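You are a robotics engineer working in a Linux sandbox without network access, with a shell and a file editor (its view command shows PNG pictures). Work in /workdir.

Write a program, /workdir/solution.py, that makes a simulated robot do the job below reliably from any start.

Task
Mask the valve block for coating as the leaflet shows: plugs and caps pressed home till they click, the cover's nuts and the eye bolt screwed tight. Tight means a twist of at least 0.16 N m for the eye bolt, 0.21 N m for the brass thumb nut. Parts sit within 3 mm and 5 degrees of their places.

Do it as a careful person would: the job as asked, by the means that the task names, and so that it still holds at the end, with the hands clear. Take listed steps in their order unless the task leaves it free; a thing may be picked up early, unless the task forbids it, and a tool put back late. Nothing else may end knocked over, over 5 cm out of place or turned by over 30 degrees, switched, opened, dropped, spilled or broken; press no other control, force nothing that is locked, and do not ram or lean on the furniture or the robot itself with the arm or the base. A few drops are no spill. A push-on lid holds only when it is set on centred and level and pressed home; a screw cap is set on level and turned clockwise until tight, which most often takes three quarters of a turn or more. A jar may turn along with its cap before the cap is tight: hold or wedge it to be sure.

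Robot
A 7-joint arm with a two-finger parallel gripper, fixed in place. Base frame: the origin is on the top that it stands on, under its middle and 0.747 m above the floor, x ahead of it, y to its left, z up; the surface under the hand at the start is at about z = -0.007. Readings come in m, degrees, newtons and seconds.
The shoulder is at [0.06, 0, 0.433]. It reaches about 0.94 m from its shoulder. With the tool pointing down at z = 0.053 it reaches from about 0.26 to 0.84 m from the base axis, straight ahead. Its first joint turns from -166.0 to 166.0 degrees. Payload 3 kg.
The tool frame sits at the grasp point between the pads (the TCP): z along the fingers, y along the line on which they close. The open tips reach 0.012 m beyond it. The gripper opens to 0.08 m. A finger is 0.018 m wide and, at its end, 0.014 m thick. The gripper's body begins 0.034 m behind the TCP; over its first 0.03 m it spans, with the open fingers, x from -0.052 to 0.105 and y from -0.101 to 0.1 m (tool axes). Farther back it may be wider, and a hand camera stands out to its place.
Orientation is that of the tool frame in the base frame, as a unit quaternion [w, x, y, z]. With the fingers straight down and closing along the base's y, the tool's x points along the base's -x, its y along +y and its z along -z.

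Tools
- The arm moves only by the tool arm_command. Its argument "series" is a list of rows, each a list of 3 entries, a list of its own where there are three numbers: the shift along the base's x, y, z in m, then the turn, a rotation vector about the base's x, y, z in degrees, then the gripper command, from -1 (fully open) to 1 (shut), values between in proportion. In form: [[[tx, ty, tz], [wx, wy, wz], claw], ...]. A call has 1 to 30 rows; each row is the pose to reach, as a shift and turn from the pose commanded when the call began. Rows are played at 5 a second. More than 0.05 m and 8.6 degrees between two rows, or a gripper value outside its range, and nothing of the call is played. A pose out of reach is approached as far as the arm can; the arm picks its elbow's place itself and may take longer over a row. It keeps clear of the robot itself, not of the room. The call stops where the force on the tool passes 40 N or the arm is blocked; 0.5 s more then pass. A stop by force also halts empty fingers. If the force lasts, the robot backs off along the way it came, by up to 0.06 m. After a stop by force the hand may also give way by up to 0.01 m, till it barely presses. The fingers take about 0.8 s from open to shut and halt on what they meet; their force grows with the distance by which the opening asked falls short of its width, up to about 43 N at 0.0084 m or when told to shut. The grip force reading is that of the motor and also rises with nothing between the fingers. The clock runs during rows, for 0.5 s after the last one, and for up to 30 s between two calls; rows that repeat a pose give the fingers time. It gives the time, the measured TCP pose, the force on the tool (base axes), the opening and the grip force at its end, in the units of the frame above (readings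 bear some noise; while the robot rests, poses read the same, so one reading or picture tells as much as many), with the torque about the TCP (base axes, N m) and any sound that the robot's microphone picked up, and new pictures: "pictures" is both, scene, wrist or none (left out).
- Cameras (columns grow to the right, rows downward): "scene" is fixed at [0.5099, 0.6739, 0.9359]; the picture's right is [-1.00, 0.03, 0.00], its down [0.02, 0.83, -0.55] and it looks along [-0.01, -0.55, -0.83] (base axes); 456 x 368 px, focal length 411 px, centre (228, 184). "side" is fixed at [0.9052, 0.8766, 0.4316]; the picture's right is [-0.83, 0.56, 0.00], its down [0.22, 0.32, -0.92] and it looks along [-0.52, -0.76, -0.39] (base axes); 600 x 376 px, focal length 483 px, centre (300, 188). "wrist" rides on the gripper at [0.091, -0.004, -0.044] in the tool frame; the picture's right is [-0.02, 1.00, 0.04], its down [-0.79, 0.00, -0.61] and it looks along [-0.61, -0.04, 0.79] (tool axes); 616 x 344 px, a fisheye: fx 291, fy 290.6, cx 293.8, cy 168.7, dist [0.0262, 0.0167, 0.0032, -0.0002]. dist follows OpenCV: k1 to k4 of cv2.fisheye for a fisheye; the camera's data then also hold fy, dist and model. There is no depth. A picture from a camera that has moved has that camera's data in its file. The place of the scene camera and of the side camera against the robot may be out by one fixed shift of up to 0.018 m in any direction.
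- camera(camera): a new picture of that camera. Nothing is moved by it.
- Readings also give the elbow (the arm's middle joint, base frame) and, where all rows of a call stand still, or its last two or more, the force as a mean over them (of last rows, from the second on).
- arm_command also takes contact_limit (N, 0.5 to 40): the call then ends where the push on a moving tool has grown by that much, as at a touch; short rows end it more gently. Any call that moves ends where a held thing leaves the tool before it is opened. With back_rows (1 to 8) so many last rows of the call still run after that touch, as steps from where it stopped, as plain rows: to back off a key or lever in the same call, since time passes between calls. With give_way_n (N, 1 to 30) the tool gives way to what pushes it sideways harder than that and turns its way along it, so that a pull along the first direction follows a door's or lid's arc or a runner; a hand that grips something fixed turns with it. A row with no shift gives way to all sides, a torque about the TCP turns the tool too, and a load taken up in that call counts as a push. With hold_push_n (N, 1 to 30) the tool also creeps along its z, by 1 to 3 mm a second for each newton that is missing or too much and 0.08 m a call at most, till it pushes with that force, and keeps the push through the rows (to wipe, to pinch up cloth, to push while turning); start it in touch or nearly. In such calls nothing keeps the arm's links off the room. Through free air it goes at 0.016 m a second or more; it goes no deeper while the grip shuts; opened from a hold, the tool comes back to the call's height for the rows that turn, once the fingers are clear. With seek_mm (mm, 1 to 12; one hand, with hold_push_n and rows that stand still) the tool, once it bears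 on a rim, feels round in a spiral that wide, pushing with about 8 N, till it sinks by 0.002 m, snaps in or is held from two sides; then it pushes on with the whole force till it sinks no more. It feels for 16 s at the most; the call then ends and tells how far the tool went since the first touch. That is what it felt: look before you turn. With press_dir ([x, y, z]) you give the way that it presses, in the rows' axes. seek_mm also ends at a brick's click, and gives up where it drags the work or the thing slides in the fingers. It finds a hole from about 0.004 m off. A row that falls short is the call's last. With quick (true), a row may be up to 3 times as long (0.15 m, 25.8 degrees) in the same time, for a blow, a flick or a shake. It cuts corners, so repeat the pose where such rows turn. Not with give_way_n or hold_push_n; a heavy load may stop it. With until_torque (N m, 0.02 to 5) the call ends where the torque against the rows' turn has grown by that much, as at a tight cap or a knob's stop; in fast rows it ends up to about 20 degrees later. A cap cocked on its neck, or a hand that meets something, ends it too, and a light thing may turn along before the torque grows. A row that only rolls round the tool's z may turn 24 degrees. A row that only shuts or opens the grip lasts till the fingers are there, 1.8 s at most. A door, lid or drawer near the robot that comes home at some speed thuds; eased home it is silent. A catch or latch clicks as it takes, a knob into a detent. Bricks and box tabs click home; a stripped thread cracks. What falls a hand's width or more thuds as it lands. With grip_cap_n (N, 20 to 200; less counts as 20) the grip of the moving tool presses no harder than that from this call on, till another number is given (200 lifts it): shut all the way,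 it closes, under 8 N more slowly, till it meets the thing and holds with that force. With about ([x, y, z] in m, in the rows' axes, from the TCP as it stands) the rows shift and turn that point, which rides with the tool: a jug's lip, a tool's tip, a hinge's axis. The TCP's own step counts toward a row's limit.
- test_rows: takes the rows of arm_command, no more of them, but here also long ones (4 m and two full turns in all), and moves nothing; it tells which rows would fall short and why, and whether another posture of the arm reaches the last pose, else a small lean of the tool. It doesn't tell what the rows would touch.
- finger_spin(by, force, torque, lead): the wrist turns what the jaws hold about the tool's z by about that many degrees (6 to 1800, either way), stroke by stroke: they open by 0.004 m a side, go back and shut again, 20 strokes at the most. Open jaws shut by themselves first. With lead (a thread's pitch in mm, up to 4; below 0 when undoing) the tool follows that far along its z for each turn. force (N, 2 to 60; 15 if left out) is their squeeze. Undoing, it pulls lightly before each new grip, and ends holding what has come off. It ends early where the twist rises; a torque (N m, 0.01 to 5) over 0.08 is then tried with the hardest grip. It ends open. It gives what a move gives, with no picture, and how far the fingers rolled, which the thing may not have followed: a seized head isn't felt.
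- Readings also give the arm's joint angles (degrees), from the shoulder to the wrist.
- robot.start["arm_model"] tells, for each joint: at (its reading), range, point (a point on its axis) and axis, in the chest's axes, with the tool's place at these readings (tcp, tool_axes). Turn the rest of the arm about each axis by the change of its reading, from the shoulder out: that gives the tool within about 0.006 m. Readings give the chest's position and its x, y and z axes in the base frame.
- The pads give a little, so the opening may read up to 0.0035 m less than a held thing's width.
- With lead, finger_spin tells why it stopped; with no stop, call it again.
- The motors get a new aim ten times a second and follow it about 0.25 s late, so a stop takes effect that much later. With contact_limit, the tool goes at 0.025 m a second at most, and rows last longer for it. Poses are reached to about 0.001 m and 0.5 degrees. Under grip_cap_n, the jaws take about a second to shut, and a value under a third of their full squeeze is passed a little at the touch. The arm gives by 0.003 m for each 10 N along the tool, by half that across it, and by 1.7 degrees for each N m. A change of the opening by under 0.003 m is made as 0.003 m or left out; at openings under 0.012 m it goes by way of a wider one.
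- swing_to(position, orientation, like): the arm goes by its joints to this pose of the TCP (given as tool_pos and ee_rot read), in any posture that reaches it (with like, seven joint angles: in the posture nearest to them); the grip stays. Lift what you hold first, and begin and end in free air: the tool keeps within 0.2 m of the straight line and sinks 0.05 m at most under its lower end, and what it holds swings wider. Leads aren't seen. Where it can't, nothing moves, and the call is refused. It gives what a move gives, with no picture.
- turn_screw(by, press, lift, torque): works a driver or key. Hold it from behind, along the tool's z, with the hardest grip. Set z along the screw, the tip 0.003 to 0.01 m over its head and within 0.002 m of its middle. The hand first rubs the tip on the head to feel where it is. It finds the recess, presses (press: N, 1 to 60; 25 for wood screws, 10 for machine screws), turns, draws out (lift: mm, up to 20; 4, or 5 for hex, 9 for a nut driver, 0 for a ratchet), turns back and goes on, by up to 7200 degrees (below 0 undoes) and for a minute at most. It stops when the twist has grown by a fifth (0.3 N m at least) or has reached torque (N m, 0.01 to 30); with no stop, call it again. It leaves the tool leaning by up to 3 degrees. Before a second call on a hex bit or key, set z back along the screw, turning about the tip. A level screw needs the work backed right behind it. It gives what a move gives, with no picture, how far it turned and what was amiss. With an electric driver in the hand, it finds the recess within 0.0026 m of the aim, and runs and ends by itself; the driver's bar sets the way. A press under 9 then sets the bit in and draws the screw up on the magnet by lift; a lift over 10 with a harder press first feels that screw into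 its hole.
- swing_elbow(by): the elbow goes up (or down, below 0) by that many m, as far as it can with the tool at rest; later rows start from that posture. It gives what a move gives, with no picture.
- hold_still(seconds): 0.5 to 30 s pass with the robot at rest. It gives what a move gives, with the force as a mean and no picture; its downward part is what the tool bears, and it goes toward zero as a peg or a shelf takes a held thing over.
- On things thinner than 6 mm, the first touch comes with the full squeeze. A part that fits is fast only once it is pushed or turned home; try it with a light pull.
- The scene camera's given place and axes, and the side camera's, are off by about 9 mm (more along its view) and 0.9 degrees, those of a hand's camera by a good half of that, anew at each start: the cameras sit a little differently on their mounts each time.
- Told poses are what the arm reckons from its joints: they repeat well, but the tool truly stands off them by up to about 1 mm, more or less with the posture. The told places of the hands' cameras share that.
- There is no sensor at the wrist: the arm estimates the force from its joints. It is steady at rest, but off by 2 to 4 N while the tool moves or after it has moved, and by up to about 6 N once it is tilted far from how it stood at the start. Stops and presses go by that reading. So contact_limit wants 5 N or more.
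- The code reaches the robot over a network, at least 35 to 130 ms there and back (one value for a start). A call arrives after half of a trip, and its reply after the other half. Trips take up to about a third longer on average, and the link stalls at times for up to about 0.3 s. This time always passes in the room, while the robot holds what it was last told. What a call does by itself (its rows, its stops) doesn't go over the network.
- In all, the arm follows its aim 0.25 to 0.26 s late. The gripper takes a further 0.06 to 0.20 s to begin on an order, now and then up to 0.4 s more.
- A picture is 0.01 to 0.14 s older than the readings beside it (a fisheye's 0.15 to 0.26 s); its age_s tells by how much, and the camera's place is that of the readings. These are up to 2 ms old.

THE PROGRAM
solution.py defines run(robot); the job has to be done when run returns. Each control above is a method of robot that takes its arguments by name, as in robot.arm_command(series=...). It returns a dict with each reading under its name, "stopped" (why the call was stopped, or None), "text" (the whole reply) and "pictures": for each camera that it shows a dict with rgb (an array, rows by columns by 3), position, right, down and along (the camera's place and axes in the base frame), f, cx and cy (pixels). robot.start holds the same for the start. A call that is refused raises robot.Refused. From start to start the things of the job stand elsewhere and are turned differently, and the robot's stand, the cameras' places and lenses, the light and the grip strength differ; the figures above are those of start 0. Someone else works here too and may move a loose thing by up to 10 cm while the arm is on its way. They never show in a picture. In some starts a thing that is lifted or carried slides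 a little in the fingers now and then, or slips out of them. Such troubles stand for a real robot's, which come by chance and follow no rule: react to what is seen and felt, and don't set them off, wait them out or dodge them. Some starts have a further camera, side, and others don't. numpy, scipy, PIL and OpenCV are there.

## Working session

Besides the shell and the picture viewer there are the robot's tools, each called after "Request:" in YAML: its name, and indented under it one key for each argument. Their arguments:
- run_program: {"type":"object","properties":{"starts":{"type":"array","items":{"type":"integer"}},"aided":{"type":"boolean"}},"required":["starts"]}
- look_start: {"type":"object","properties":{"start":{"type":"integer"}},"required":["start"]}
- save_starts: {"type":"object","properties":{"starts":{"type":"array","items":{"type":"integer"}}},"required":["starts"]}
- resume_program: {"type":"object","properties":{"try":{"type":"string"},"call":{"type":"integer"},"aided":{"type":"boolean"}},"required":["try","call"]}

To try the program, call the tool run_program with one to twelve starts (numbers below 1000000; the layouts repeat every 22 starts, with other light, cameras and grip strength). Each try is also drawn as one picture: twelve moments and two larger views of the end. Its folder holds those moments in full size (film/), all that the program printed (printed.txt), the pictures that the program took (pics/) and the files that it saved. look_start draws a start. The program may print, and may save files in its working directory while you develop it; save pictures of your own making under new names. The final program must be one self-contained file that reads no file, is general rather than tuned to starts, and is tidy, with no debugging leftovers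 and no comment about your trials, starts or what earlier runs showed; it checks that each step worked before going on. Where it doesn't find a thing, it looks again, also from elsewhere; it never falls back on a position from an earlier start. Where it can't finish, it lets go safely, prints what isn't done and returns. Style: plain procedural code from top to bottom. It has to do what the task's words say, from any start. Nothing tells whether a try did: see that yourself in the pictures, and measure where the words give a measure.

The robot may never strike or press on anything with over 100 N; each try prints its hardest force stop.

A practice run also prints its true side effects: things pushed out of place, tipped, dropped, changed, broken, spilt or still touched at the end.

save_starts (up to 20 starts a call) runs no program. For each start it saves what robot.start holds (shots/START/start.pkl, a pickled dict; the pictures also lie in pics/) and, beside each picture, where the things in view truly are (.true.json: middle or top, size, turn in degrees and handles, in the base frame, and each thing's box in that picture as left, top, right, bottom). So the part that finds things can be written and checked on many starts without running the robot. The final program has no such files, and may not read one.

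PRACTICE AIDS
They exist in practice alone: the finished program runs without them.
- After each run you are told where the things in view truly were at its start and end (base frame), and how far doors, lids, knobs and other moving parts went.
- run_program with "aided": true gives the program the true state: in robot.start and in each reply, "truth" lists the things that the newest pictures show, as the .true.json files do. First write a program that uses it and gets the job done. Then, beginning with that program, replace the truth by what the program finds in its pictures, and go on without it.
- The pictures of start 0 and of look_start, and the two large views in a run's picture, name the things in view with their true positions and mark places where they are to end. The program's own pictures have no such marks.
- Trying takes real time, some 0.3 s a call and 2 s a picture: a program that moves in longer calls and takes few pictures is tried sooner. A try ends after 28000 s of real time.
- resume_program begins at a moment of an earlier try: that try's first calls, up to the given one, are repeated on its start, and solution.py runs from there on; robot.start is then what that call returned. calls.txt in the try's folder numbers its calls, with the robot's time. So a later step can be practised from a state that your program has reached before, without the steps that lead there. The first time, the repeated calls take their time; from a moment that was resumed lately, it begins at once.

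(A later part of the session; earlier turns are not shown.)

```bash
cd /workdir && cat src/a_*.py src/b_*.py src/c_*.py src/d_*.py
```

```text
"""Mask the valve block: plugs, stud caps, flange cover, thumb nuts and eye bolt.

Lengths are in metres and angles in degrees. A pose is a 4 x 4 matrix in the base frame.
All that is known of the robot and the bench is kept in one record, `job`.
"""
from itertools import islice, product

import cv2
import numpy as np
from scipy import ndimage
from scipy.optimize import least_squares, minimize
from scipy.sparse.csgraph import dijkstra
from scipy.spatial import ConvexHull
from scipy.spatial.transform import Rotation

UP = np.array([0.0, 0.0, 1.0])


class Record:
    """Named values that belong together."""

    def __init__(self, **values):
        vars(self).update(values)


class Trouble(Exception):
    """A step did not work out; the text tells what was seen or felt."""


class TimeUp(Exception):
    """The job has taken so long that further tries are pointless."""


# ---------------------------------------------------------------- geometry

def unit(v):
    v = np.asarray(v, float)
    return v / (np.linalg.norm(v, axis=-1, keepdims=True) + 1e-12)


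def length(v):
    return np.linalg.norm(v, axis=-1)


def angle_between(a, b):
    return np.degrees(np.arccos(np.clip(np.sum(unit(a) * unit(b), -1), -1, 1)))


def bearing(v):
    return np.degrees(np.arctan2(v[1], v[0]))


def wrapped(angle, period=360):
    return (angle + period / 2) % period - period / 2


def turn(axis, angle):
    """Rotation matrices about the axis 'x', 'y' or 'z'; the angle may be an array."""
    i = 'xyz'.index(axis)
    j, k = (i + 1) % 3, (i + 2) % 3
    c, s = np.cos(np.radians(angle)), np.sin(np.radians(angle))
    R = np.zeros(np.shape(angle) + (3, 3))
    R[..., i, i], R[..., j, j], R[..., k, k], R[..., k, j], R[..., j, k] = 1, c, c, s, -s
    return R


def turn_by(vector):
    return Rotation.from_rotvec(vector, degrees=True).as_matrix()


def turn_vector(R):
    return Rotation.from_matrix(R).as_rotvec(degrees=True)


def turn_onto(a, b):
    """The shortest rotation that takes direction a to direction b."""
    return turn_by(unit(np.cross(a, b)) * angle_between(a, b))


def pose(R=np.eye(3), at=(0, 0, 0)):
    T = np.zeros(np.broadcast_shapes(np.shape(R)[:-2], np.shape(at)[:-1]) + (4, 4))
    T[..., :3, :3], T[..., :3, 3], T[..., 3, 3] = R, at, 1
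    return T


def shifted(T, by):
    return pose(T[..., :3, :3], T[..., :3, 3] + by)


def inverse(T):
    return np.linalg.inv(T)


def to_base(T, points):
    return np.asarray(points) @ T[:3, :3].T + T[:3, 3]


def to_local(T, points):
    return (np.asarray(points) - T[:3, 3]) @ T[:3, :3]


def box(T, low, high):
    """A box between two corners that are given in the frame T."""
    low, high = np.array(low, float), np.array(high, float)
    return Record(T=pose(T[:3, :3], to_base(T, (low + high) / 2)), half=np.abs(high - low) / 2)


def box_distance(solid, points):
    d = np.abs(to_local(solid.T, points)) - solid.half
    return length(np.maximum(d, 0)) + np.minimum(d.max(-1), 0)


def box_skin(solid, step):
    """Points on the faces of a box, at most `step` apart."""
    ticks = [np.linspace(-1, 1, int(np.ceil(2 * h / step)) + 1) for h in solid.half]
    grid = np.stack(np.meshgrid(*ticks), -1).reshape(-1, 3)
    return to_base(solid.T, grid[np.abs(grid).max(1) == 1] * solid.half)


def tool_turn(heading, pitch=0.0, lean=0.0):
    """Tool axes. The hand camera faces `heading`; a positive pitch swings the fingers that way."""
    return turn('z', heading) @ turn('x', lean) @ turn('y', 180.0 - np.asarray(pitch))


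# ---------------------------------------------------------------- pictures

def make_view(picture):
    """A picture with its lens data; `told` is the camera pose as given and `T` as corrected."""
    axes = np.stack([picture['right'], picture['down'], picture['along']], 1)
    told = pose(Rotation.from_matrix(axes).as_matrix(), picture['position'])
    rgb = np.asarray(picture['rgb'], np.float32)
    return Record(rgb=rgb, log=np.log(cv2.GaussianBlur(rgb, (0, 0), 0.6) + 8), told=told, T=told,
                  focal=np.array([picture['f'], picture.get('fy', picture['f'])]),
                  centre=np.array([picture['cx'], picture['cy']]) - 0.5,
                  fisheye=picture['dist'] if picture.get('model') == 'fisheye' else None,
                  free=np.ones(rgb.shape[:2], np.float32))


def lens_radius(view, off_axis):
    if view.fisheye is None:
        return np.tan(np.minimum(off_axis, 1.5))
    return off_axis * np.polyval(np.r_[view.fisheye[::-1], 1], np.minimum(off_axis, 1.5) ** 2)


def project(view, points):
    """The pixels (column, row) at which points of the base frame are seen."""
    c = to_local(view.T, points)
    across = length(c[..., :2]) + 1e-12
    gain = lens_radius(view, np.arctan2(across, c[..., 2])) / across
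    return view.centre + view.focal * c[..., :2] * gain[..., None]


def rays(view, pixels):
    """The directions in the base frame along which pixels look."""
    flat = (np.asarray(pixels, float) - view.centre) / view.focal
    table = np.linspace(0, 1.5, 1500)
    off_axis = np.interp(length(flat), lens_radius(view, table), table)[..., None]
    return np.concatenate([unit(flat) * np.sin(off_axis), np.cos(off_axis)], -1) @ view.T[:3, :3].T


def on_level(view, pixels, z):
    """Where the rays of pixels meet the level plane at height z."""
    d = rays(view, pixels)
    return view.T[:3, 3] + d * (z - view.T[2, 3]) / np.minimum(d[..., 2:], -1e-3)


def sample(image, pixels):
    """Interpolated values of an image at pixels; zero outside it."""
    flat = np.asarray(pixels, np.float32).reshape(-1, 2)
    padded = np.pad(flat, ((0, -len(flat) % 256 + 256), (0, 0))).reshape(-1, 256, 2)
    values = cv2.remap(image, padded, None, cv2.INTER_LINEAR)
    return values.reshape((-1,) + image.shape[2:])[:len(flat)].reshape(np.shape(pixels)[:-1] + image.shape[2:])


def outline_mask(view, clouds, grow=0):
    """The pixels that convex bodies cover, each given as a cloud of points."""
    mask = np.zeros(view.rgb.shape[:2], np.uint8)
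    for cloud in clouds:
        pixels = np.clip(project(view, cloud), -2000, 2000)
        cv2.fillConvexPoly(mask, cv2.convexHull(np.round(pixels * 8).astype(np.int32)), 1, shift=3)
    return grown(mask, grow)


def grown(mask, by):
    disc = cv2.getStructuringElement(cv2.MORPH_ELLIPSE, (2 * abs(by) + 1,) * 2)
    return (cv2.dilate if by > 0 else cv2.erode)(mask.astype(np.uint8), disc) > 0


def blank_hand(view, mount, opening, margin):
    """Marks what the hand hides from its own camera, and the dark corners of the lens."""
    tool = view.T @ inverse(mount)
    clouds = [(box_skin(solid, 0.02) + [0, opening / 2, 0]) * [1, side, 1]
              for solid in FINGER for side in (1, -1)]
    clouds += [np.vstack(clouds[i:i + 3:2]) for i in (2, 3)]
    clouds += [box_skin(box(pose(), (-0.02, y, -0.06), (0.02, y + 0.021, -0.034)), 0.05)
               for y in np.arange(-0.104, 0.1, 0.021)]
    columns, rows = np.meshgrid(np.arange(view.rgb.shape[1]), np.arange(view.rgb.shape[0]))
    outer = length((np.stack([columns, rows], -1) - view.centre) / view.focal) > 0.98
    hidden = outline_mask(view, [to_base(tool, cloud) for cloud in clouds], margin)
    view.free = (~hidden & ~outer).astype(np.float32)


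def level_grid(middle, reach, step):
    """A square of points around `middle`; its columns run along x and its rows along y."""
    ticks = np.arange(-round(reach / step), round(reach / step) + 1) * step
    x, y = np.meshgrid(ticks, ticks)
    return np.stack([x, y, 0 * x], -1) + middle


def from_above(view, grid):
    """The picture laid onto a level grid (log colours), and how well each point of it is seen."""
    pixels = project(view, grid)
    sight = view.T[:3, 3] - grid
    weight = grown(sample(view.free, pixels) > 0.99, -2) * (sight[..., 2] / length(sight) ** 2) ** 2
    return sample(view.log, pixels), weight.astype(np.float32)


def blurred(image, sigma):
    return cv2.GaussianBlur(image, (0, 0), sigma)


def tint(log):
    """Colour without brightness."""
    return log - log.mean(-1, keepdims=True)


def circle(radius, count=32):
    angles = np.linspace(0, 2 * np.pi, count, endpoint=False)
    return radius * np.stack([np.cos(angles), np.sin(angles), 0 * angles], -1)


# ---------------------------------------------------------------- the arm's shape and postures

SHOULDER = np.array([0.06, 0, 0.433])
UPPER_ARM = np.array([0.0825, 0, 0.316])
FOREARM = np.array([-0.0825, 0, 0.384])
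WRIST_TO_TCP = np.array([-0.088, 0, 0.207])
FULL_OPENING = 0.08
TIP = 0.012

STAND = [box(pose(), (-0.22, -0.135, 0.065), (0.148, 0.23, 0.103)),
         box(pose(), (-0.1, -0.1, -0.02), (0.11, 0.1, 0.07)),
         box(pose(), (-0.08, -0.08, 0.1), (0.135, 0.08, 0.25)),
         box(pose(), (-0.2, 0.14, 0.1), (-0.12, 0.22, 1.3))]
COLUMN = box(pose(), (-0.01, -0.07, 0.2), (0.13, 0.07, 0.5))
HAND = [box(pose(), (-0.018, -0.101, -0.05), (0.018, 0.101, -0.034)),
        box(pose(), (-0.022, -0.104, -0.075), (0.022, 0.101, -0.045)),
        box(pose(), (-0.03, -0.104, -0.105), (0.03, 0.101, -0.075)),
        box(pose(), (-0.036, -0.095, -0.145), (0.036, 0.085, -0.105)),
        box(pose(), (-0.052, -0.016, -0.08), (-0.028, 0.016, -0.045)),
        box(pose(turn('y', -35), (0.088, 0, -0.066)), (-0.013, -0.02, -0.015), (0.017, 0.02, 0.014)),
        box(pose(turn('y', -25), (0.055, 0, -0.082)), (-0.03, -0.01, -0.006), (0.03, 0.01, 0.006))]
FINGER = [box(pose(), (-0.009, 0, -0.008), (0.009, 0.014, TIP)),
          box(pose(), (-0.0095, 0.008, -0.014), (0.0095, 0.02, -0.008)),
          box(pose(), (-0.0105, 0.011, -0.034), (0.0105, 0.026, -0.016))]
HAND_SKIN = np.vstack([box_skin(solid, 0.009) for solid in HAND])
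FINGER_SKIN = np.vstack([box_skin(solid, 0.005) for solid in FINGER])


def finger_skin(opening):
    finger = FINGER_SKIN + [0, opening / 2, 0]
    return np.vstack([finger, finger * [1, -1, 1]])


def arm_chain(q):
    """The tool's pose at joint angles q, and balls (middles, radii) that enclose the links."""
    R3 = turn('z', q[0]) @ turn('y', q[1]) @ turn('z', q[2])
    R4 = R3 @ turn('y', q[3])
    R5 = R4 @ turn('z', q[4])
    R6 = R5 @ turn('y', q[5])
    elbow = SHOULDER + R3 @ UPPER_ARM
    wrist = elbow + R4 @ FOREARM
    on_forearm = np.array([[0, 0, -0.3, 0.068], [0, 0, -0.23, 0.066], [0, 0.05, -0.16, 0.055],
                           [0, 0.075, -0.09, 0.045], [0, 0.075, -0.01, 0.062], [0, 0.01, 0, 0.066]])
    on_wrist = np.array([[-0.045, 0, 0, 0.062], [-0.088, 0, -0.03, 0.06], [-0.088, 0, 0.01, 0.056],
                         [-0.088, 0, 0.05, 0.052], [-0.088, 0, 0.085, 0.05]])
    middles = np.vstack([elbow, wrist + on_forearm[:, :3] @ R5.T, wrist + on_wrist[:, :3] @ R6.T])
    radii = np.r_[0.115, on_forearm[:, 3], on_wrist[:, 3]]
    return pose(R6 @ turn('z', q[6]), wrist + R6 @ WRIST_TO_TCP), middles, radii


def postures(job, poses):
    """Joint angles that reach the poses, with the last joint tried in steps: (pose's index, angles)."""
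    steps = np.arange(job.limits[6, 0] + 5, job.limits[6, 1] - 4, 3.0)
    index, q7 = np.repeat(np.arange(len(poses)), len(steps)), np.tile(steps, len(poses))
    R6 = poses[index, :3, :3] @ turn('z', -q7)
    back = np.einsum('nji,nj->ni', R6, SHOULDER - poses[index, :3, 3]) + WRIST_TO_TCP
    a, b = length(UPPER_ARM), length(FOREARM)
    cosine = (length(back) ** 2 - a * a - b * b) / (2 * a * b)
    q4 = angle_between(UPPER_ARM, FOREARM) + np.degrees(np.arccos(np.clip(cosine, -1, 1)))
    span = -(turn('y', -q4) @ UPPER_ARM + FOREARM)
    sine = -back[:, 1] / span[:, 0]
    twice = np.repeat(np.flatnonzero((cosine < 0.985) & (np.abs(sine) < 1)), 2)
    index, q7, q4, R6, back, span = (v[twice] for v in (index, q7, q4, R6, back, span))
    q5 = np.degrees(np.arcsin(sine[twice]))
    q5[1::2] = wrapped(180 - q5[1::2])
    q6 = wrapped(np.degrees(np.arctan2(np.cos(np.radians(q5)) * span[:, 0], span[:, 2])
                            - np.arctan2(back[:, 0], back[:, 2])))
    R3 = R6 @ turn('y', -q6) @ turn('z', -q5) @ turn('y', -q4)
    q1 = np.degrees(np.arctan2(R3[:, 1, 2], R3[:, 0, 2]))
    q2 = np.degrees(np.arccos(np.clip(R3[:, 2, 2], -1, 1)))
    q3 = np.degrees(np.arctan2(R3[:, 2, 1], -R3[:, 2, 0]))
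    q = np.vstack([np.c_[q1, q2, q3, q4, q5, q6, q7],
                   np.c_[wrapped(q1 + 180), -q2, wrapped(q3 + 180), q4, q5, q6, q7]])
    good = (joint_room(job, q).min(1) > 4) & (np.abs(q[:, 2]) < 100)
    return np.tile(index, 2)[good], q[good]


def joint_room(job, q):
    return np.minimum(q - job.limits[:, 0], job.limits[:, 1] - q)


def strain(job, q):
    """How awkward postures are: near their limits, twisted, stretched, far from the present one,
    or like one in which a step has failed."""
    cramped = (np.maximum(1 - joint_room(job, q) / 22, 0) ** 2).sum(-1)
    twisted = (q[..., 2] / 70) ** 2 + 0.5 * (q[..., 4] / 120) ** 2
    stretched = np.maximum(1 - (q[..., 3] - 35) / 25, 0) ** 2
    far = np.abs(q - job.q) @ [1, 1, 1, 1, 0.6, 0.6, 0.5] / 400
    failed = sum(np.abs(q - other).max(-1) < 25 for other in job.failed_postures)
    return 1.5 * cramped + twisted + stretched + far + 2 * failed


def nearest_posture(job, T, q):
    """The posture for a pose that the arm reaches smoothly from q, or None."""
    _, found = postures(job, T[None])
    if len(found) == 0:
        return None
    best = found[np.argmin(length(found - q))]
    return best if np.abs(best - q).max() < 35 else None


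def raised(job, q, by):
    """A posture close to q with the TCP shifted by a vector; the tool may turn a little."""
    goal = arm_chain(q)[0][:3, 3] + by
    for _ in range(4):
        T = arm_chain(q)[0]
        moved = [arm_chain(q + step)[0] for step in np.eye(7)]
        J = np.array([np.r_[M[:3, 3] - T[:3, 3], 0.001 * turn_vector(M[:3, :3] @ T[:3, :3].T)]
                      for M in moved]).T
        q = q + J.T @ np.linalg.solve(J @ J.T + 3e-7 * np.eye(6), np.r_[goal - T[:3, 3], 0, 0, 0])
        q = np.clip(q, job.limits[:, 0] + 5, job.limits[:, 1] - 5)
        q[3] = max(q[3], 40)
    return q


# ---------------------------------------------------------------- free space

WIDE_OPEN = 0.03
WALL_GAP = 0.14


def padded(solid, by):
    return Record(T=solid.T, half=solid.half + by)


def extend_room(job, points):
    """Walls are taken to be at least WALL_GAP beyond the hull of all that is known to be in the room."""
    job.room = ConvexHull(np.vstack([job.room.points, np.reshape(points, (-1, 3))[:, :2]]))


def depth_inside(hull, points):
    return -(points[..., :2] @ hull.equations[:, :2].T + hull.equations[:, 2]).max(-1)


def wall_distance(job, points):
    return WALL_GAP + depth_inside(job.room, points)


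def furniture(job):
    """The large things that both the arm and the hand have to keep clear of."""
    solids = [padded(solid, 0.001) for solid in STAND]
    if job.leaflet is None:
        return solids + [box(pose(), (-1, -1, 0), (1.2, 1, 0.29))]
    solids += [block_body(job), padded(job.leaflet, 0.015)]
    return solids + ([padded(job.holder, 0.003)] if job.holder else [])


def obstacles(job, without=None):
    """All boxes that the hand has to keep clear of."""
    if job.leaflet is None:
        return furniture(job)
    parts = [solid for part in job.parts if part is not without and part is not job.held
             for solid in part_boxes(job, part)]
    return furniture(job) + block_fittings(job) + parts


def hand_clearance(job, T, opening, solids):
    """How far the hand stays from the boxes, and all but its fingers from the bench and the walls."""
    fingers = to_base(T, finger_skin(opening))
    body = to_base(T, HAND_SKIN)
    least = min(WIDE_OPEN, body[:, 2].min() - job.bench, wall_distance(job, body[::7]).min())
    for points, reach, spare in ((fingers, 0.04 + opening / 2, 0), (body, 0.13, 0.001)):
        middle, lowest = points.mean(0), points[:, 2].min()
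        for solid in solids + [COLUMN]:
            top = solid.T[2, 3] + np.abs(solid.T[2, :3]) @ solid.half
            if top > lowest - least - spare and box_distance(solid, middle) < reach + least:
                near = points[points[:, 2] <= top + least + spare]
                least = min(least, box_distance(solid, near).min() - spare)
                if least < -0.01:
                    return least
    return least


def arm_clearance(job, q):
    _, middles, radii = arm_chain(q)
    gaps = [box_distance(solid, middles) - radii for solid in furniture(job)]
    gaps += [middles[:, 2] - radii - job.bench - 0.025, wall_distance(job, middles) - radii + 0.015]
    gaps += [(box_distance(solid, middles) - radii)[4:] - 0.015 for solid in (STAND[2], COLUMN)]
    return min(WIDE_OPEN, np.concatenate(gaps).min())


def clearance(job, q, solids):
    """The least gap that the arm, the hand and what it holds leave in a posture."""
    T = arm_chain(q)[0]
    gaps = [arm_clearance(job, q), hand_clearance(job, T, job.opening, solids), T[2, 3] - 0.016 - job.bench]
    if job.held:
        load = to_base(T @ job.in_hand, np.vstack(shape(job, job.held.kind))[::3])
        gaps += [load[:, 2].min() - job.bench] + [box_distance(solid, load).min() for solid in solids]
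    return min(gaps)


def reachable(job, poses, costs):
    """Yields those of the poses that the arm reaches, each with its best posture, the cheapest first."""
    index, q = postures(job, poses)
    cost = np.asarray(costs)[index] + strain(job, q)
    tried = np.zeros(len(poses), int)
    for k in np.argsort(cost):
        if tried[index[k]] < 4:
            tried[index[k]] += 1
            if arm_clearance(job, q[k]) > 0.008:
                tried[index[k]] = 4
                yield Record(index=index[k], T=poses[index[k]], q=q[k], cost=cost[k])


def leg_is_clear(job, a, b, solids):
    """Whether the joints can go straight from a to b; gaps may be as narrow as at the leg's ends."""
    ends = [(arm_chain(q)[0][:3, 3], clearance(job, q, solids)) for q in (a, b)]
    count = int(np.abs(b - a) @ [0.8, 0.8, 0.7, 0.6, 0.25, 0.25, 0.15]) + 3
    for share in sorted(np.linspace(0, 1, count)[1:-1], key=lambda s: s * 7 % 1):
        q = a + share * (b - a)
        at = arm_chain(q)[0][:3, 3]
        needed = min([0.02] + [gap - 0.002 + 0.1 * length(at - end) for end, gap in ends])
        if clearance(job, q, solids) < needed:
            return False
    return True


def waypoints(job, ends):
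    """Postures by which the arm may get from one end to the other: lifted, drawn back, or tucked in."""
    stops, places = [], [arm_chain(q)[0] for q in ends]
    for q, T in zip(ends, places):
        outward, inward = unit(T[:3, 3] * [1, 1, 0]), job.middle + UP * 0.2 - T[:3, 3]
        stops += [raised(job, q, by) for by in (
            UP * 0.05, UP * 0.1, UP * 0.18, UP * 0.28, -0.06 * T[:3, 2], -0.15 * T[:3, 2], inward / 2, inward,
            0.06 * outward + 0.03 * UP, 0.14 * outward + 0.1 * UP, 0.2 * outward + 0.25 * UP)]
    azimuths = np.linspace(bearing(places[0][:, 3]), bearing(places[1][:, 3]), 3)
    return stops + [np.array([azimuth, 5, 0, 135, 0, 40, q7])
                    for azimuth in azimuths for q7 in np.linspace(ends[0][6], ends[1][6], 3)]


def shortest_way(job, stops, solids):
    """The stops along the shortest chain of clear legs from the first stop to the second, or None."""
    lengths = length(stops[:, None] - stops) + 25
    clear = np.zeros(lengths.shape, bool)
    while True:
        before = dijkstra(lengths, indices=1, return_predecessors=True)[1]
        if before[0] < 0:
            return None
        chain = [0]
        while chain[-1] != 1:
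            chain.append(before[chain[-1]])
        for a, b in zip(chain, chain[1:]):
            clear[a, b] = clear[a, b] or leg_is_clear(job, stops[a], stops[b], solids)
            if not clear[a, b]:
                lengths[a, b] = lengths[b, a] = 0
                break
        else:
            return list(stops[chain[1:]])


def route(job, goal):
    """Postures that lead from the present one to `goal` through free space, or None."""
    solids, ends = obstacles(job), [job.q, goal]
    if leg_is_clear(job, *ends, solids):
        return [goal]
    planned = waypoints(job, ends)
    scattered = np.repeat(planned + 8 * ends, 3, 0)
    scattered = np.clip(job.chance.normal(scattered, 12), job.limits[:, 0] + 5, job.limits[:, 1] - 5)
    for stops in (planned, planned + [q for q in scattered if q[3] > 40]):
        way = shortest_way(job, np.array(ends + [q for q in stops if clearance(job, q, solids) > 0.012]), solids)
        if way:
            return way
    return None
```

```bash
cd /workdir && cat src/e_*.py src/f_*.py src/g_*.py
```

```text
# ---------------------------------------------------------------- moving and looking

def take_readings(job, reply):
    w, x, y, z = reply['ee_rot']
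    job.tool = pose(Rotation.from_quat([x, y, z, w]).as_matrix(), reply['tool_pos'])
    job.q, job.opening = np.array(reply['joint angles'], float), reply['opening']
    job.squeeze, job.time = reply['gripper_force'], reply['time_s']


def call(job, control, aim=None, **arguments):
    """Works one control of the robot and takes over its readings; `aim` is the pose that it commands."""
    if job.time > job.deadline:
        raise TimeUp('the time is up')
    try:
        reply = getattr(job.robot, control)(**arguments)
    except job.robot.Refused as refusal:
        raise Trouble(f'the robot refused {control}: {refusal}') from refusal
    take_readings(job, reply)
    job.aim = job.tool if reply['stopped'] or 'hold_push_n' in arguments else job.aim if aim is None else aim
    job.clicked = job.clicked or any(word in str(reply.get('heard')) for word in ('snap', 'click'))
    return reply


def move(job, T, step=0.02, **options):
    """Takes the tool straight to a pose, with at most that step in each row."""
    shift, spin = T[:3, 3] - job.aim[:3, 3], turn_vector(T[:3, :3] @ job.aim[:3, :3].T)
    count = min(int(max(length(shift) / step, length(spin) / 6)) + 1, 30)
    rows = [[(k / count * shift).tolist(), (k / count * spin).tolist(), job.claw] for k in range(1, count + 1)]
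    return call(job, 'arm_command', T, series=rows, **options)


def approach(job, T):
    """Goes to a pose close to the work, slowly enough to stop at a touch."""
    reply = move(job, T, 0.005, contact_limit=10)
    if length(T[:3, 3] - job.tool[:3, 3]) > (0.002 if reply['stopped'] else 0.004):
        raise Trouble(f'a move ended short: {reply["stopped"] or "the hand is held back"}')


def stay(job, rows, **options):
    return call(job, 'arm_command', series=[[[0, 0, 0], [0, 0, 0], job.claw]] * rows, **options)


def set_fingers(job, opening, force=200):
    job.claw = float(np.clip(1 - 2 * opening / FULL_OPENING, -1, 1))
    return stay(job, 2, grip_cap_n=force)


def swing(job, q, T=None):
    """Takes the joints straight to a posture, in parts where they turn far or the tool would swing wide."""
    line = np.array([arm_chain(job.q + share * (q - job.q))[0][:3, 3] for share in np.linspace(0, 1, 9)])
    wide = length(line - np.linspace(line[0], line[-1], 9)).max() > 0.14
    if wide or line[:, 2].min() < line[[0, -1], 2].min() - 0.035 or np.abs(q - job.q).max() > 130:
        swing(job, (job.q + q) / 2)
        return swing(job, q, T)
    T = arm_chain(q)[0] if T is None else T
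    x, y, z, w = Rotation.from_matrix(T[:3, :3]).as_quat().tolist()
    try:
        reply = call(job, 'swing_to', T, position=T[:3, 3].tolist(), orientation=[w, x, y, z], like=q.tolist())
    except Trouble:
        if np.abs(q - job.q).max() < 25:
            raise
        swing(job, (job.q + q) / 2)
        return swing(job, q, T)
    if reply['stopped']:
        raise Trouble(f'a swing ended short: {reply["stopped"]}')


def travel(job, T, q):
    """Takes the tool through free space to a pose, in the posture q."""
    stops = route(job, q)
    if stops is None:
        raise Trouble('no free way leads there')
    for stop in stops[:-1]:
        swing(job, stop)
    swing(job, q, T)


def look(job):
    """A picture from the hand camera, once the arm has come to rest."""
    call(job, 'hold_still', seconds=0.5)
    view = make_view(job.robot.camera(camera='wrist')['pictures']['wrist'])
    view.T = view.told @ job.camera_fix
    blank_hand(view, job.mount @ job.camera_fix, job.opening, 5 if job.calibrated else 25)
    return view


def in_sight(eye, point, solids):
    line = point + unit(eye - point) * np.arange(0.012, length(eye - point), 0.006)[:, None]
    return all(box_distance(solid, line).min() > 0.004 for solid in solids)


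def look_at(job, point, distance, sides=UP, facing=None):
    """Looks at a point from about that far and, as nearly as the arm can, from one of the given sides."""
    mount, solids = job.mount @ job.camera_fix, obstacles(job)
    heading, pitch, lean, rise, far = (v.ravel() for v in np.meshgrid(
        np.arange(0, 360, 20.0), [-60, -40, -20, 0, 20], [-20, 0, 20], [-0.2, 0.05], [1, 1.4, 2], indexing='ij'))
    R = tool_turn(heading, pitch, lean)
    sight = np.einsum('nij,nj->ni', R @ mount[:3, :3], unit(np.c_[0 * rise, rise, 0 * rise + 1]))
    eyes = point - sight * distance * far[:, None]
    poses = pose(R, eyes - R @ mount[:3, 3])
    astray = angle_between(-sight[:, None], np.reshape(sides, (-1, 3))).min(1)
    costs = (astray / 25) ** 2 + 3 * (far - 1) + np.abs(lean) / 150
    if facing is not None:
        costs += (wrapped(heading - facing) / 40) ** 2
    chosen = np.argsort(costs)[:600]
    screens = [solid for solid in (job.leaflet, job.holder, *STAND) if solid]
    for way in reachable(job, poses[chosen], costs[chosen]):
        if in_sight(eyes[chosen[way.index]], point, screens) and clearance(job, way.q, solids) > 0.02:
            travel(job, way.T, way.q)
            return look(job)
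    raise Trouble('there is no place to look from')


# ---------------------------------------------------------------- the valve block

# The block's frame lies in the middle of its top, x along it and away from the flange.
# All sizes of the kit are for a block 0.26 m long; job.size tells how much larger this one is.
BLOCK = np.array([0.26, 0.119, 0.0389])
HOLES = [('red', 0.0463, 0, 0.0100), ('red', 0.1124, 0, 0.0100),
         ('blue', 0.0132, 0, 0.0071), ('blue', 0.0463, 0.0389, 0.0071), ('blue', 0.0793, -0.0389, 0.0071),
         ('green', 0.0793, 0, 0.005), ('green', 0.0463, -0.0389, 0.005),
         ('eye bolt', -0.0296, 0.0038, 0.0045),
         ('open', -0.0296, -0.0408, 0.0071), ('open', 0.0793, 0.0389, 0.0071)]
HOLE_PLACES = np.array([[x, y, 0] for _, x, y, _ in HOLES])
STUDS = [('cap', x, y, 0.004, 0.0198) for x in (0.0132, 0.1123) for y in (0.0408, -0.0408)]
STUDS += [('nut', -0.0975, y, 0.003, 0.0303) for y in (0.035, -0.035)]
FLANGE = ((-0.119, -0.0486, 0), (-0.0755, 0.0486, 0.0039))
# The kinds of part in the leaflet's order, each with the height of its lower end when set in and when home.
ORDER = {'red': (-0.009, -0.0112), 'blue': (-0.009, -0.0112), 'green': (-0.009, -0.0112), 'cap': (0.003, 0),
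         'cover': (0.005, 0.005), 'nut': (0.026, 0.018), 'eye bolt': (-0.0035, -0.012)}
TIGHT = {'nut': 0.21, 'eye bolt': 0.16}


def list_seats():
    """The places of the parts in their order; `rim` is the height at which a part that misses is stopped."""
    places = [(kind, x, y, 0, number) for number, (kind, x, y, _) in enumerate(HOLES)]
    places += [(kind, x, y, top, None) for kind, x, y, _, top in STUDS]
    places += [('cover', STUDS[-1][1], 0, STUDS[-1][4], None)]
    return [Record(kind=kind, at=np.array([x, y, ORDER[kind][0]]), rim=rim, hole=hole)
            for wanted in ORDER for kind, x, y, rim, hole in places if kind == wanted]


def pattern_sum(image, offsets, step):
    """For each cell of a level grid, the mean of the image at the given offsets from it."""
    cells = np.round(offsets[:, :2] / step).astype(int)
    pad = np.abs(cells).max()
    padded, (rows, columns) = np.pad(image, pad), image.shape
    return sum(padded[pad + y:pad + y + rows, pad + x:pad + x + columns] for x, y in cells) / len(cells)


def find_block(view, middle, reach, filled=()):
    """The block as a grey slab with its pattern of dark holes: (score, pose, size)."""
    step = 0.003
    grid = level_grid(middle, reach, step)
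    log, weight = from_above(view, grid)
    seen = weight > 0
    if seen.mean() < 0.05:
        return 0, pose(), 1
    light, blue = log.mean(-1), blurred(log[..., 2] - log[..., 0], 1)
    dark = seen * np.clip((blurred(light, 3.5) - blurred(light, 1)) / 0.2, 0, 1)
    grey = seen * np.clip((blue - np.percentile(blue[seen], 25) - 0.06) / 0.12, 0, 1)
    holes = HOLE_PLACES[[number not in filled for number in range(len(HOLES))]]
    plain = np.array([[x, y, 0] for x in (-0.058, -0.008) for y in (-0.04, -0.02, 0.02, 0.04)])
    rim = np.array([[x, y, 0] for x in (-1, -0.5, 0, 0.5, 1) for y in (-1, 0, 1) if abs(x) == 1 or y])
    layers = ((dark, holes), (dark, plain), (grey, rim * [0.118, 0.05, 0]), (grey, rim * [0.155, 0.085, 0]))
    best = (0, pose(), 1)
    for size in (0.94, 0.98, 1.02, 1.06, 1.1):
        for yaw in np.arange(0, 360, 3):
            R = turn('z', yaw)
            spots, flat, inside, outside = (pattern_sum(image, size * at @ R.T, step) for image, at in layers)
            score = (spots - flat) * np.maximum(inside - outside, 0)
            if score.max() > best[0]:
                best = (score.max(), pose(R, grid.reshape(-1, 3)[score.argmax()]), size)
    return best


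def peak_offsets(strength):
    """The place (in cells, interpolated) and height of the highest value in each row."""
    rows = np.arange(len(strength))
    at = strength[:, 1:-1].argmax(1) + 1
    before, top, after = (strength[rows, at + k] for k in (-1, 0, 1))
    return at + np.clip(0.5 * (before - after) / np.minimum(before - 2 * top + after, -1e-9), -1, 1), top


def measure_hole(view, middle, radius, search):
    """The middle of a dark round hole in a level face near `middle`, or None where none is seen."""
    pixel = length(middle - view.T[:3, 3]) / view.focal[0]
    light, spokes = np.sqrt(view.rgb.mean(-1)), circle(1, 40)
    if sample(view.free, project(view, middle + spokes * radius * 1.2)).min() < 0.99:
        return None
    trials = level_grid(middle, search, max(pixel * 0.7, search / 10)).reshape(-1, 1, 3)
    outside, inside = (sample(light, project(view, trials + spokes[::2] * (radius + k * pixel))) for k in (1.2, -1.2))
    middle = trials[np.tanh(outside - inside).mean(1).argmax(), 0]
    across = np.arange(-12, 13) * pixel / 4
    for _ in range(2):
        profiles = sample(light, project(view, middle + spokes[:, None] * (radius + across)[:, None]))
        at, slope = peak_offsets(ndimage.gaussian_filter1d(profiles, 2.5, axis=1, order=1))
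        found = across[0] + at * pixel / 4
        design, weight = np.c_[spokes[:, :2], np.ones(len(spokes))], np.clip(slope / 0.06, 0.01, 1)
        misfit = np.zeros(len(spokes))
        for _ in range(5):
            w = weight / (1 + (misfit / (0.5 * pixel)) ** 2)
            fit = np.linalg.lstsq(design * w[:, None], found * w, rcond=None)[0]
            misfit = design @ fit - found
        middle = middle + [fit[0], fit[1], 0]
    round_enough = np.mean((np.abs(misfit) < 0.7 * pixel) & (slope > 0.025)) > 0.7
    return middle if round_enough and abs(fit[2]) < 0.06 * radius + 0.6 * pixel else None


def sight_holes(job, view, search, block):
    """The empty holes that a view shows near where a pose of the block has them: their numbers and pixels."""
    found = {number: measure_hole(view, to_base(block, job.size * HOLE_PLACES[number]), job.size * hole[3], search)
             for number, hole in enumerate(HOLES) if number not in job.filled}
    numbers = [number for number in found if found[number] is not None]
    return numbers, project(view, np.reshape([found[number] for number in numbers], (-1, 3)))


def calibrate(job, views):
    """Finds from the holes sighted in several views where the block stands, how large it is, and
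    how the hand camera truly sits. Gives the typical misfit in pixels."""
    def adopt(p):
        job.camera_fix = pose(turn_by(p[:3]), p[3:6] / 1000)
        job.block, job.size = pose(turn('z', p[6]), p[7:10] / 1000), p[10] / 100
        job.bench = job.block[2, 3] - job.size * BLOCK[2]
        for view in views:
            view.T = view.told @ job.camera_fix

    def misfits(p):
        adopt(p)
        seen = [(project(view, to_base(job.block, job.size * HOLE_PLACES[view.holes])) - view.pixels).ravel()
                for view in views]
        expected = np.r_[p[:3] / 0.6, p[3:6] / 5, (job.bench + 0.005) / 0.008, (job.size - 1.02) / 0.08]
        return np.concatenate(seen + [0.2 * expected])

    start = np.r_[turn_vector(job.camera_fix[:3, :3]), 1000 * job.camera_fix[:3, 3],
                  bearing(job.block[:, 0]), 1000 * job.block[:3, 3], 100 * job.size]
    fit = least_squares(misfits, start, loss='soft_l1', f_scale=0.4)
    fit = least_squares(misfits, fit.x, loss='cauchy', f_scale=0.5)
    return np.median(np.abs(misfits(fit.x)))


def block_body(job):
    return box(job.block, job.size * BLOCK * [-0.5, -0.5, -1], job.size * BLOCK * [0.5, 0.5, 0])


def block_fittings(job):
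    """Boxes around the studs and the flange."""
    corners = [((x - radius, y - radius, 0), (x + radius, y + radius, top)) for _, x, y, radius, top in STUDS]
    return [box(job.block, *job.size * np.array(pair)) for pair in corners + [FLANGE]]


# ---------------------------------------------------------------- the leaflet and the parts' holder

LEAFLET = np.array([0.40, 0.295])
LEAFLET_SLOPE = 55
HOLDER = np.array([0.164, 0.091, 0.021])


def polish(score, start, steps, rounds=200):
    """The values near `start` with the highest score, and that score."""
    start, steps = np.array(start, float), np.array(steps, float)
    simplex = np.vstack([np.zeros(len(start)), np.eye(len(start))])
    fit = minimize(lambda p: -score(start + p * steps), simplex[0], method='Nelder-Mead',
                   options=dict(initial_simplex=simplex, maxfev=rounds, xatol=0.03, fatol=np.inf))
    return start + fit.x * steps, -fit.fun


def find_leaflet(job, views):
    """The leaflet as a light, sloping card on the darker bench: (score, the space that it takes)."""
    maps = [np.dstack([blurred(cv2.dilate(view.log[..., 1:].mean(-1), np.ones((3, 3))), 1.5) * view.free,
                       view.free]) for view in views]
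    edge = [(x, 0, 0, -1) for x in np.linspace(-0.46, 0.46, 8)]
    edge += [(x, y, 2 * x, 0) for x in (-0.5, 0.5) for y in (0.06, 0.17, 0.3, 0.5)]
    edge = np.array(edge)

    def contrast(x, y, yaw, size, band):
        flat = edge[:, :2] * LEAFLET * size + np.array([-band, band])[:, None, None] * edge[:, 2:]
        points = flat @ (turn('z', yaw) @ turn('x', LEAFLET_SLOPE))[:, :2].T
        points = points + np.stack([x, y, 0 * x + job.bench], -1)[..., None, None, :]
        total, count = 0, 0.5
        for view, image in zip(views, maps):
            light, free = np.moveaxis(sample(image, project(view, points)), -1, 0)
            seen = free.min(-2) > 0.99
            total = total + seen * np.tanh((light[..., 0, :] - light[..., 1, :]) / 0.7)
            count = count + seen
        sides = (total / count).reshape(np.shape(x) + (4, 4)).mean(-1)
        return (sides.mean(-1) + sides.min(-1)) / 2

    x, y, _ = level_grid(to_base(job.block, (0, 0.15, 0)), 0.4, 0.02).reshape(-1, 3).T
    trials = [(bearing(job.block[:, 0]) + yaw, size) for yaw in range(-72, 73, 6) for size in (0.98, 1.07, 1.16)]
    scores = np.array([contrast(x, y, yaw, size, 0.02) for yaw, size in trials])
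    k, i = np.unravel_index(scores.argmax(), scores.shape)
    found = [x[i], y[i], *trials[k]]
    for band in (0.016, 0.008):
        found, score = polish(lambda p: contrast(*p, band), found, [0.008, 0.008, 2, 0.03])
    width, height = LEAFLET * found[3]
    face = pose(turn('z', found[2]) @ turn('x', LEAFLET_SLOPE), (found[0], found[1], job.bench))
    return score, box(face, (-width / 2, 0, -0.12), (width / 2, height, 0))


def hidden_by(view, solids, grow):
    return outline_mask(view, [box_skin(solid, 0.05) for solid in solids
                               if angle_between(view.T[:3, 2], solid.T[:3, 3] - view.T[:3, 3]) < 85], grow)


def edge_slopes(view, grid, free):
    """How the picture's colour changes over a level grid: the products xx, xy, yy and a weight."""
    pixels = project(view, grid)
    log, weight = from_above(view, grid)
    log = blurred(log + 1.5 * tint(log), 0.7)
    gy, gx = np.gradient(log, axis=(0, 1))
    weight = np.sqrt(weight) * grown(sample(free, pixels) > 0.99, -2)
    return (gx * gx).mean(-1), (gx * gy).mean(-1), (gy * gy).mean(-1), weight


def find_holder(job, views):
    """The wooden holder, on any of its faces, by the four edges of its top: (score, its box)."""
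    step, yaws = 0.003, np.arange(0, 180, 3)
    frees = [view.free * ~hidden_by(view, [block_body(job), job.leaflet, STAND[0]], 2) for view in views]
    best = (0, None)
    for order in ((0, 1, 2), (0, 2, 1), (1, 2, 0)):
        long, wide, high = job.size * HOLDER[list(order)]
        grid = level_grid(np.r_[to_base(job.block, (0.12, 0, 0))[:2], job.bench + high], 0.45, step)
        slopes = [edge_slopes(view, grid, free) for view, free in zip(views, frees)]
        weights = sum(slope[3] for slope in slopes) + 0.5
        edges = {}
        for yaw in yaws:
            c, s = np.float32(turn('z', yaw)[:2, 0])
            edges[yaw] = 0.1 / weights
            for xx, xy, yy, weight in slopes:
                across = c * c * xx + 2 * c * s * xy + s * s * yy
                edges[yaw] += weight / weights * across / (across + 8 * (xx + yy - across) + 0.025 ** 2)
        along = np.linspace(-0.44, 0.44, 12)[:, None]
        for yaw in yaws:
            x, y, _ = turn('z', yaw).T
            sides = [pattern_sum(edges[yaw], end * long * x + along[::2] * wide * y, step) for end in (-0.5, 0.5)]
            sides += [pattern_sum(edges[(yaw + 90) % 180], end * wide * y + along * long * x, step)
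                      for end in (-0.5, 0.5)]
            score = (sides[0] * sides[1]) ** 0.2 * (sides[2] * sides[3]) ** 0.3
            if score.max() > best[0]:
                top = pose(turn('z', yaw), grid.reshape(-1, 3)[score.argmax()])
                best = (score.max(), box(top, (-long / 2, -wide / 2, -high), (long / 2, wide / 2, 0)))
    return best
```

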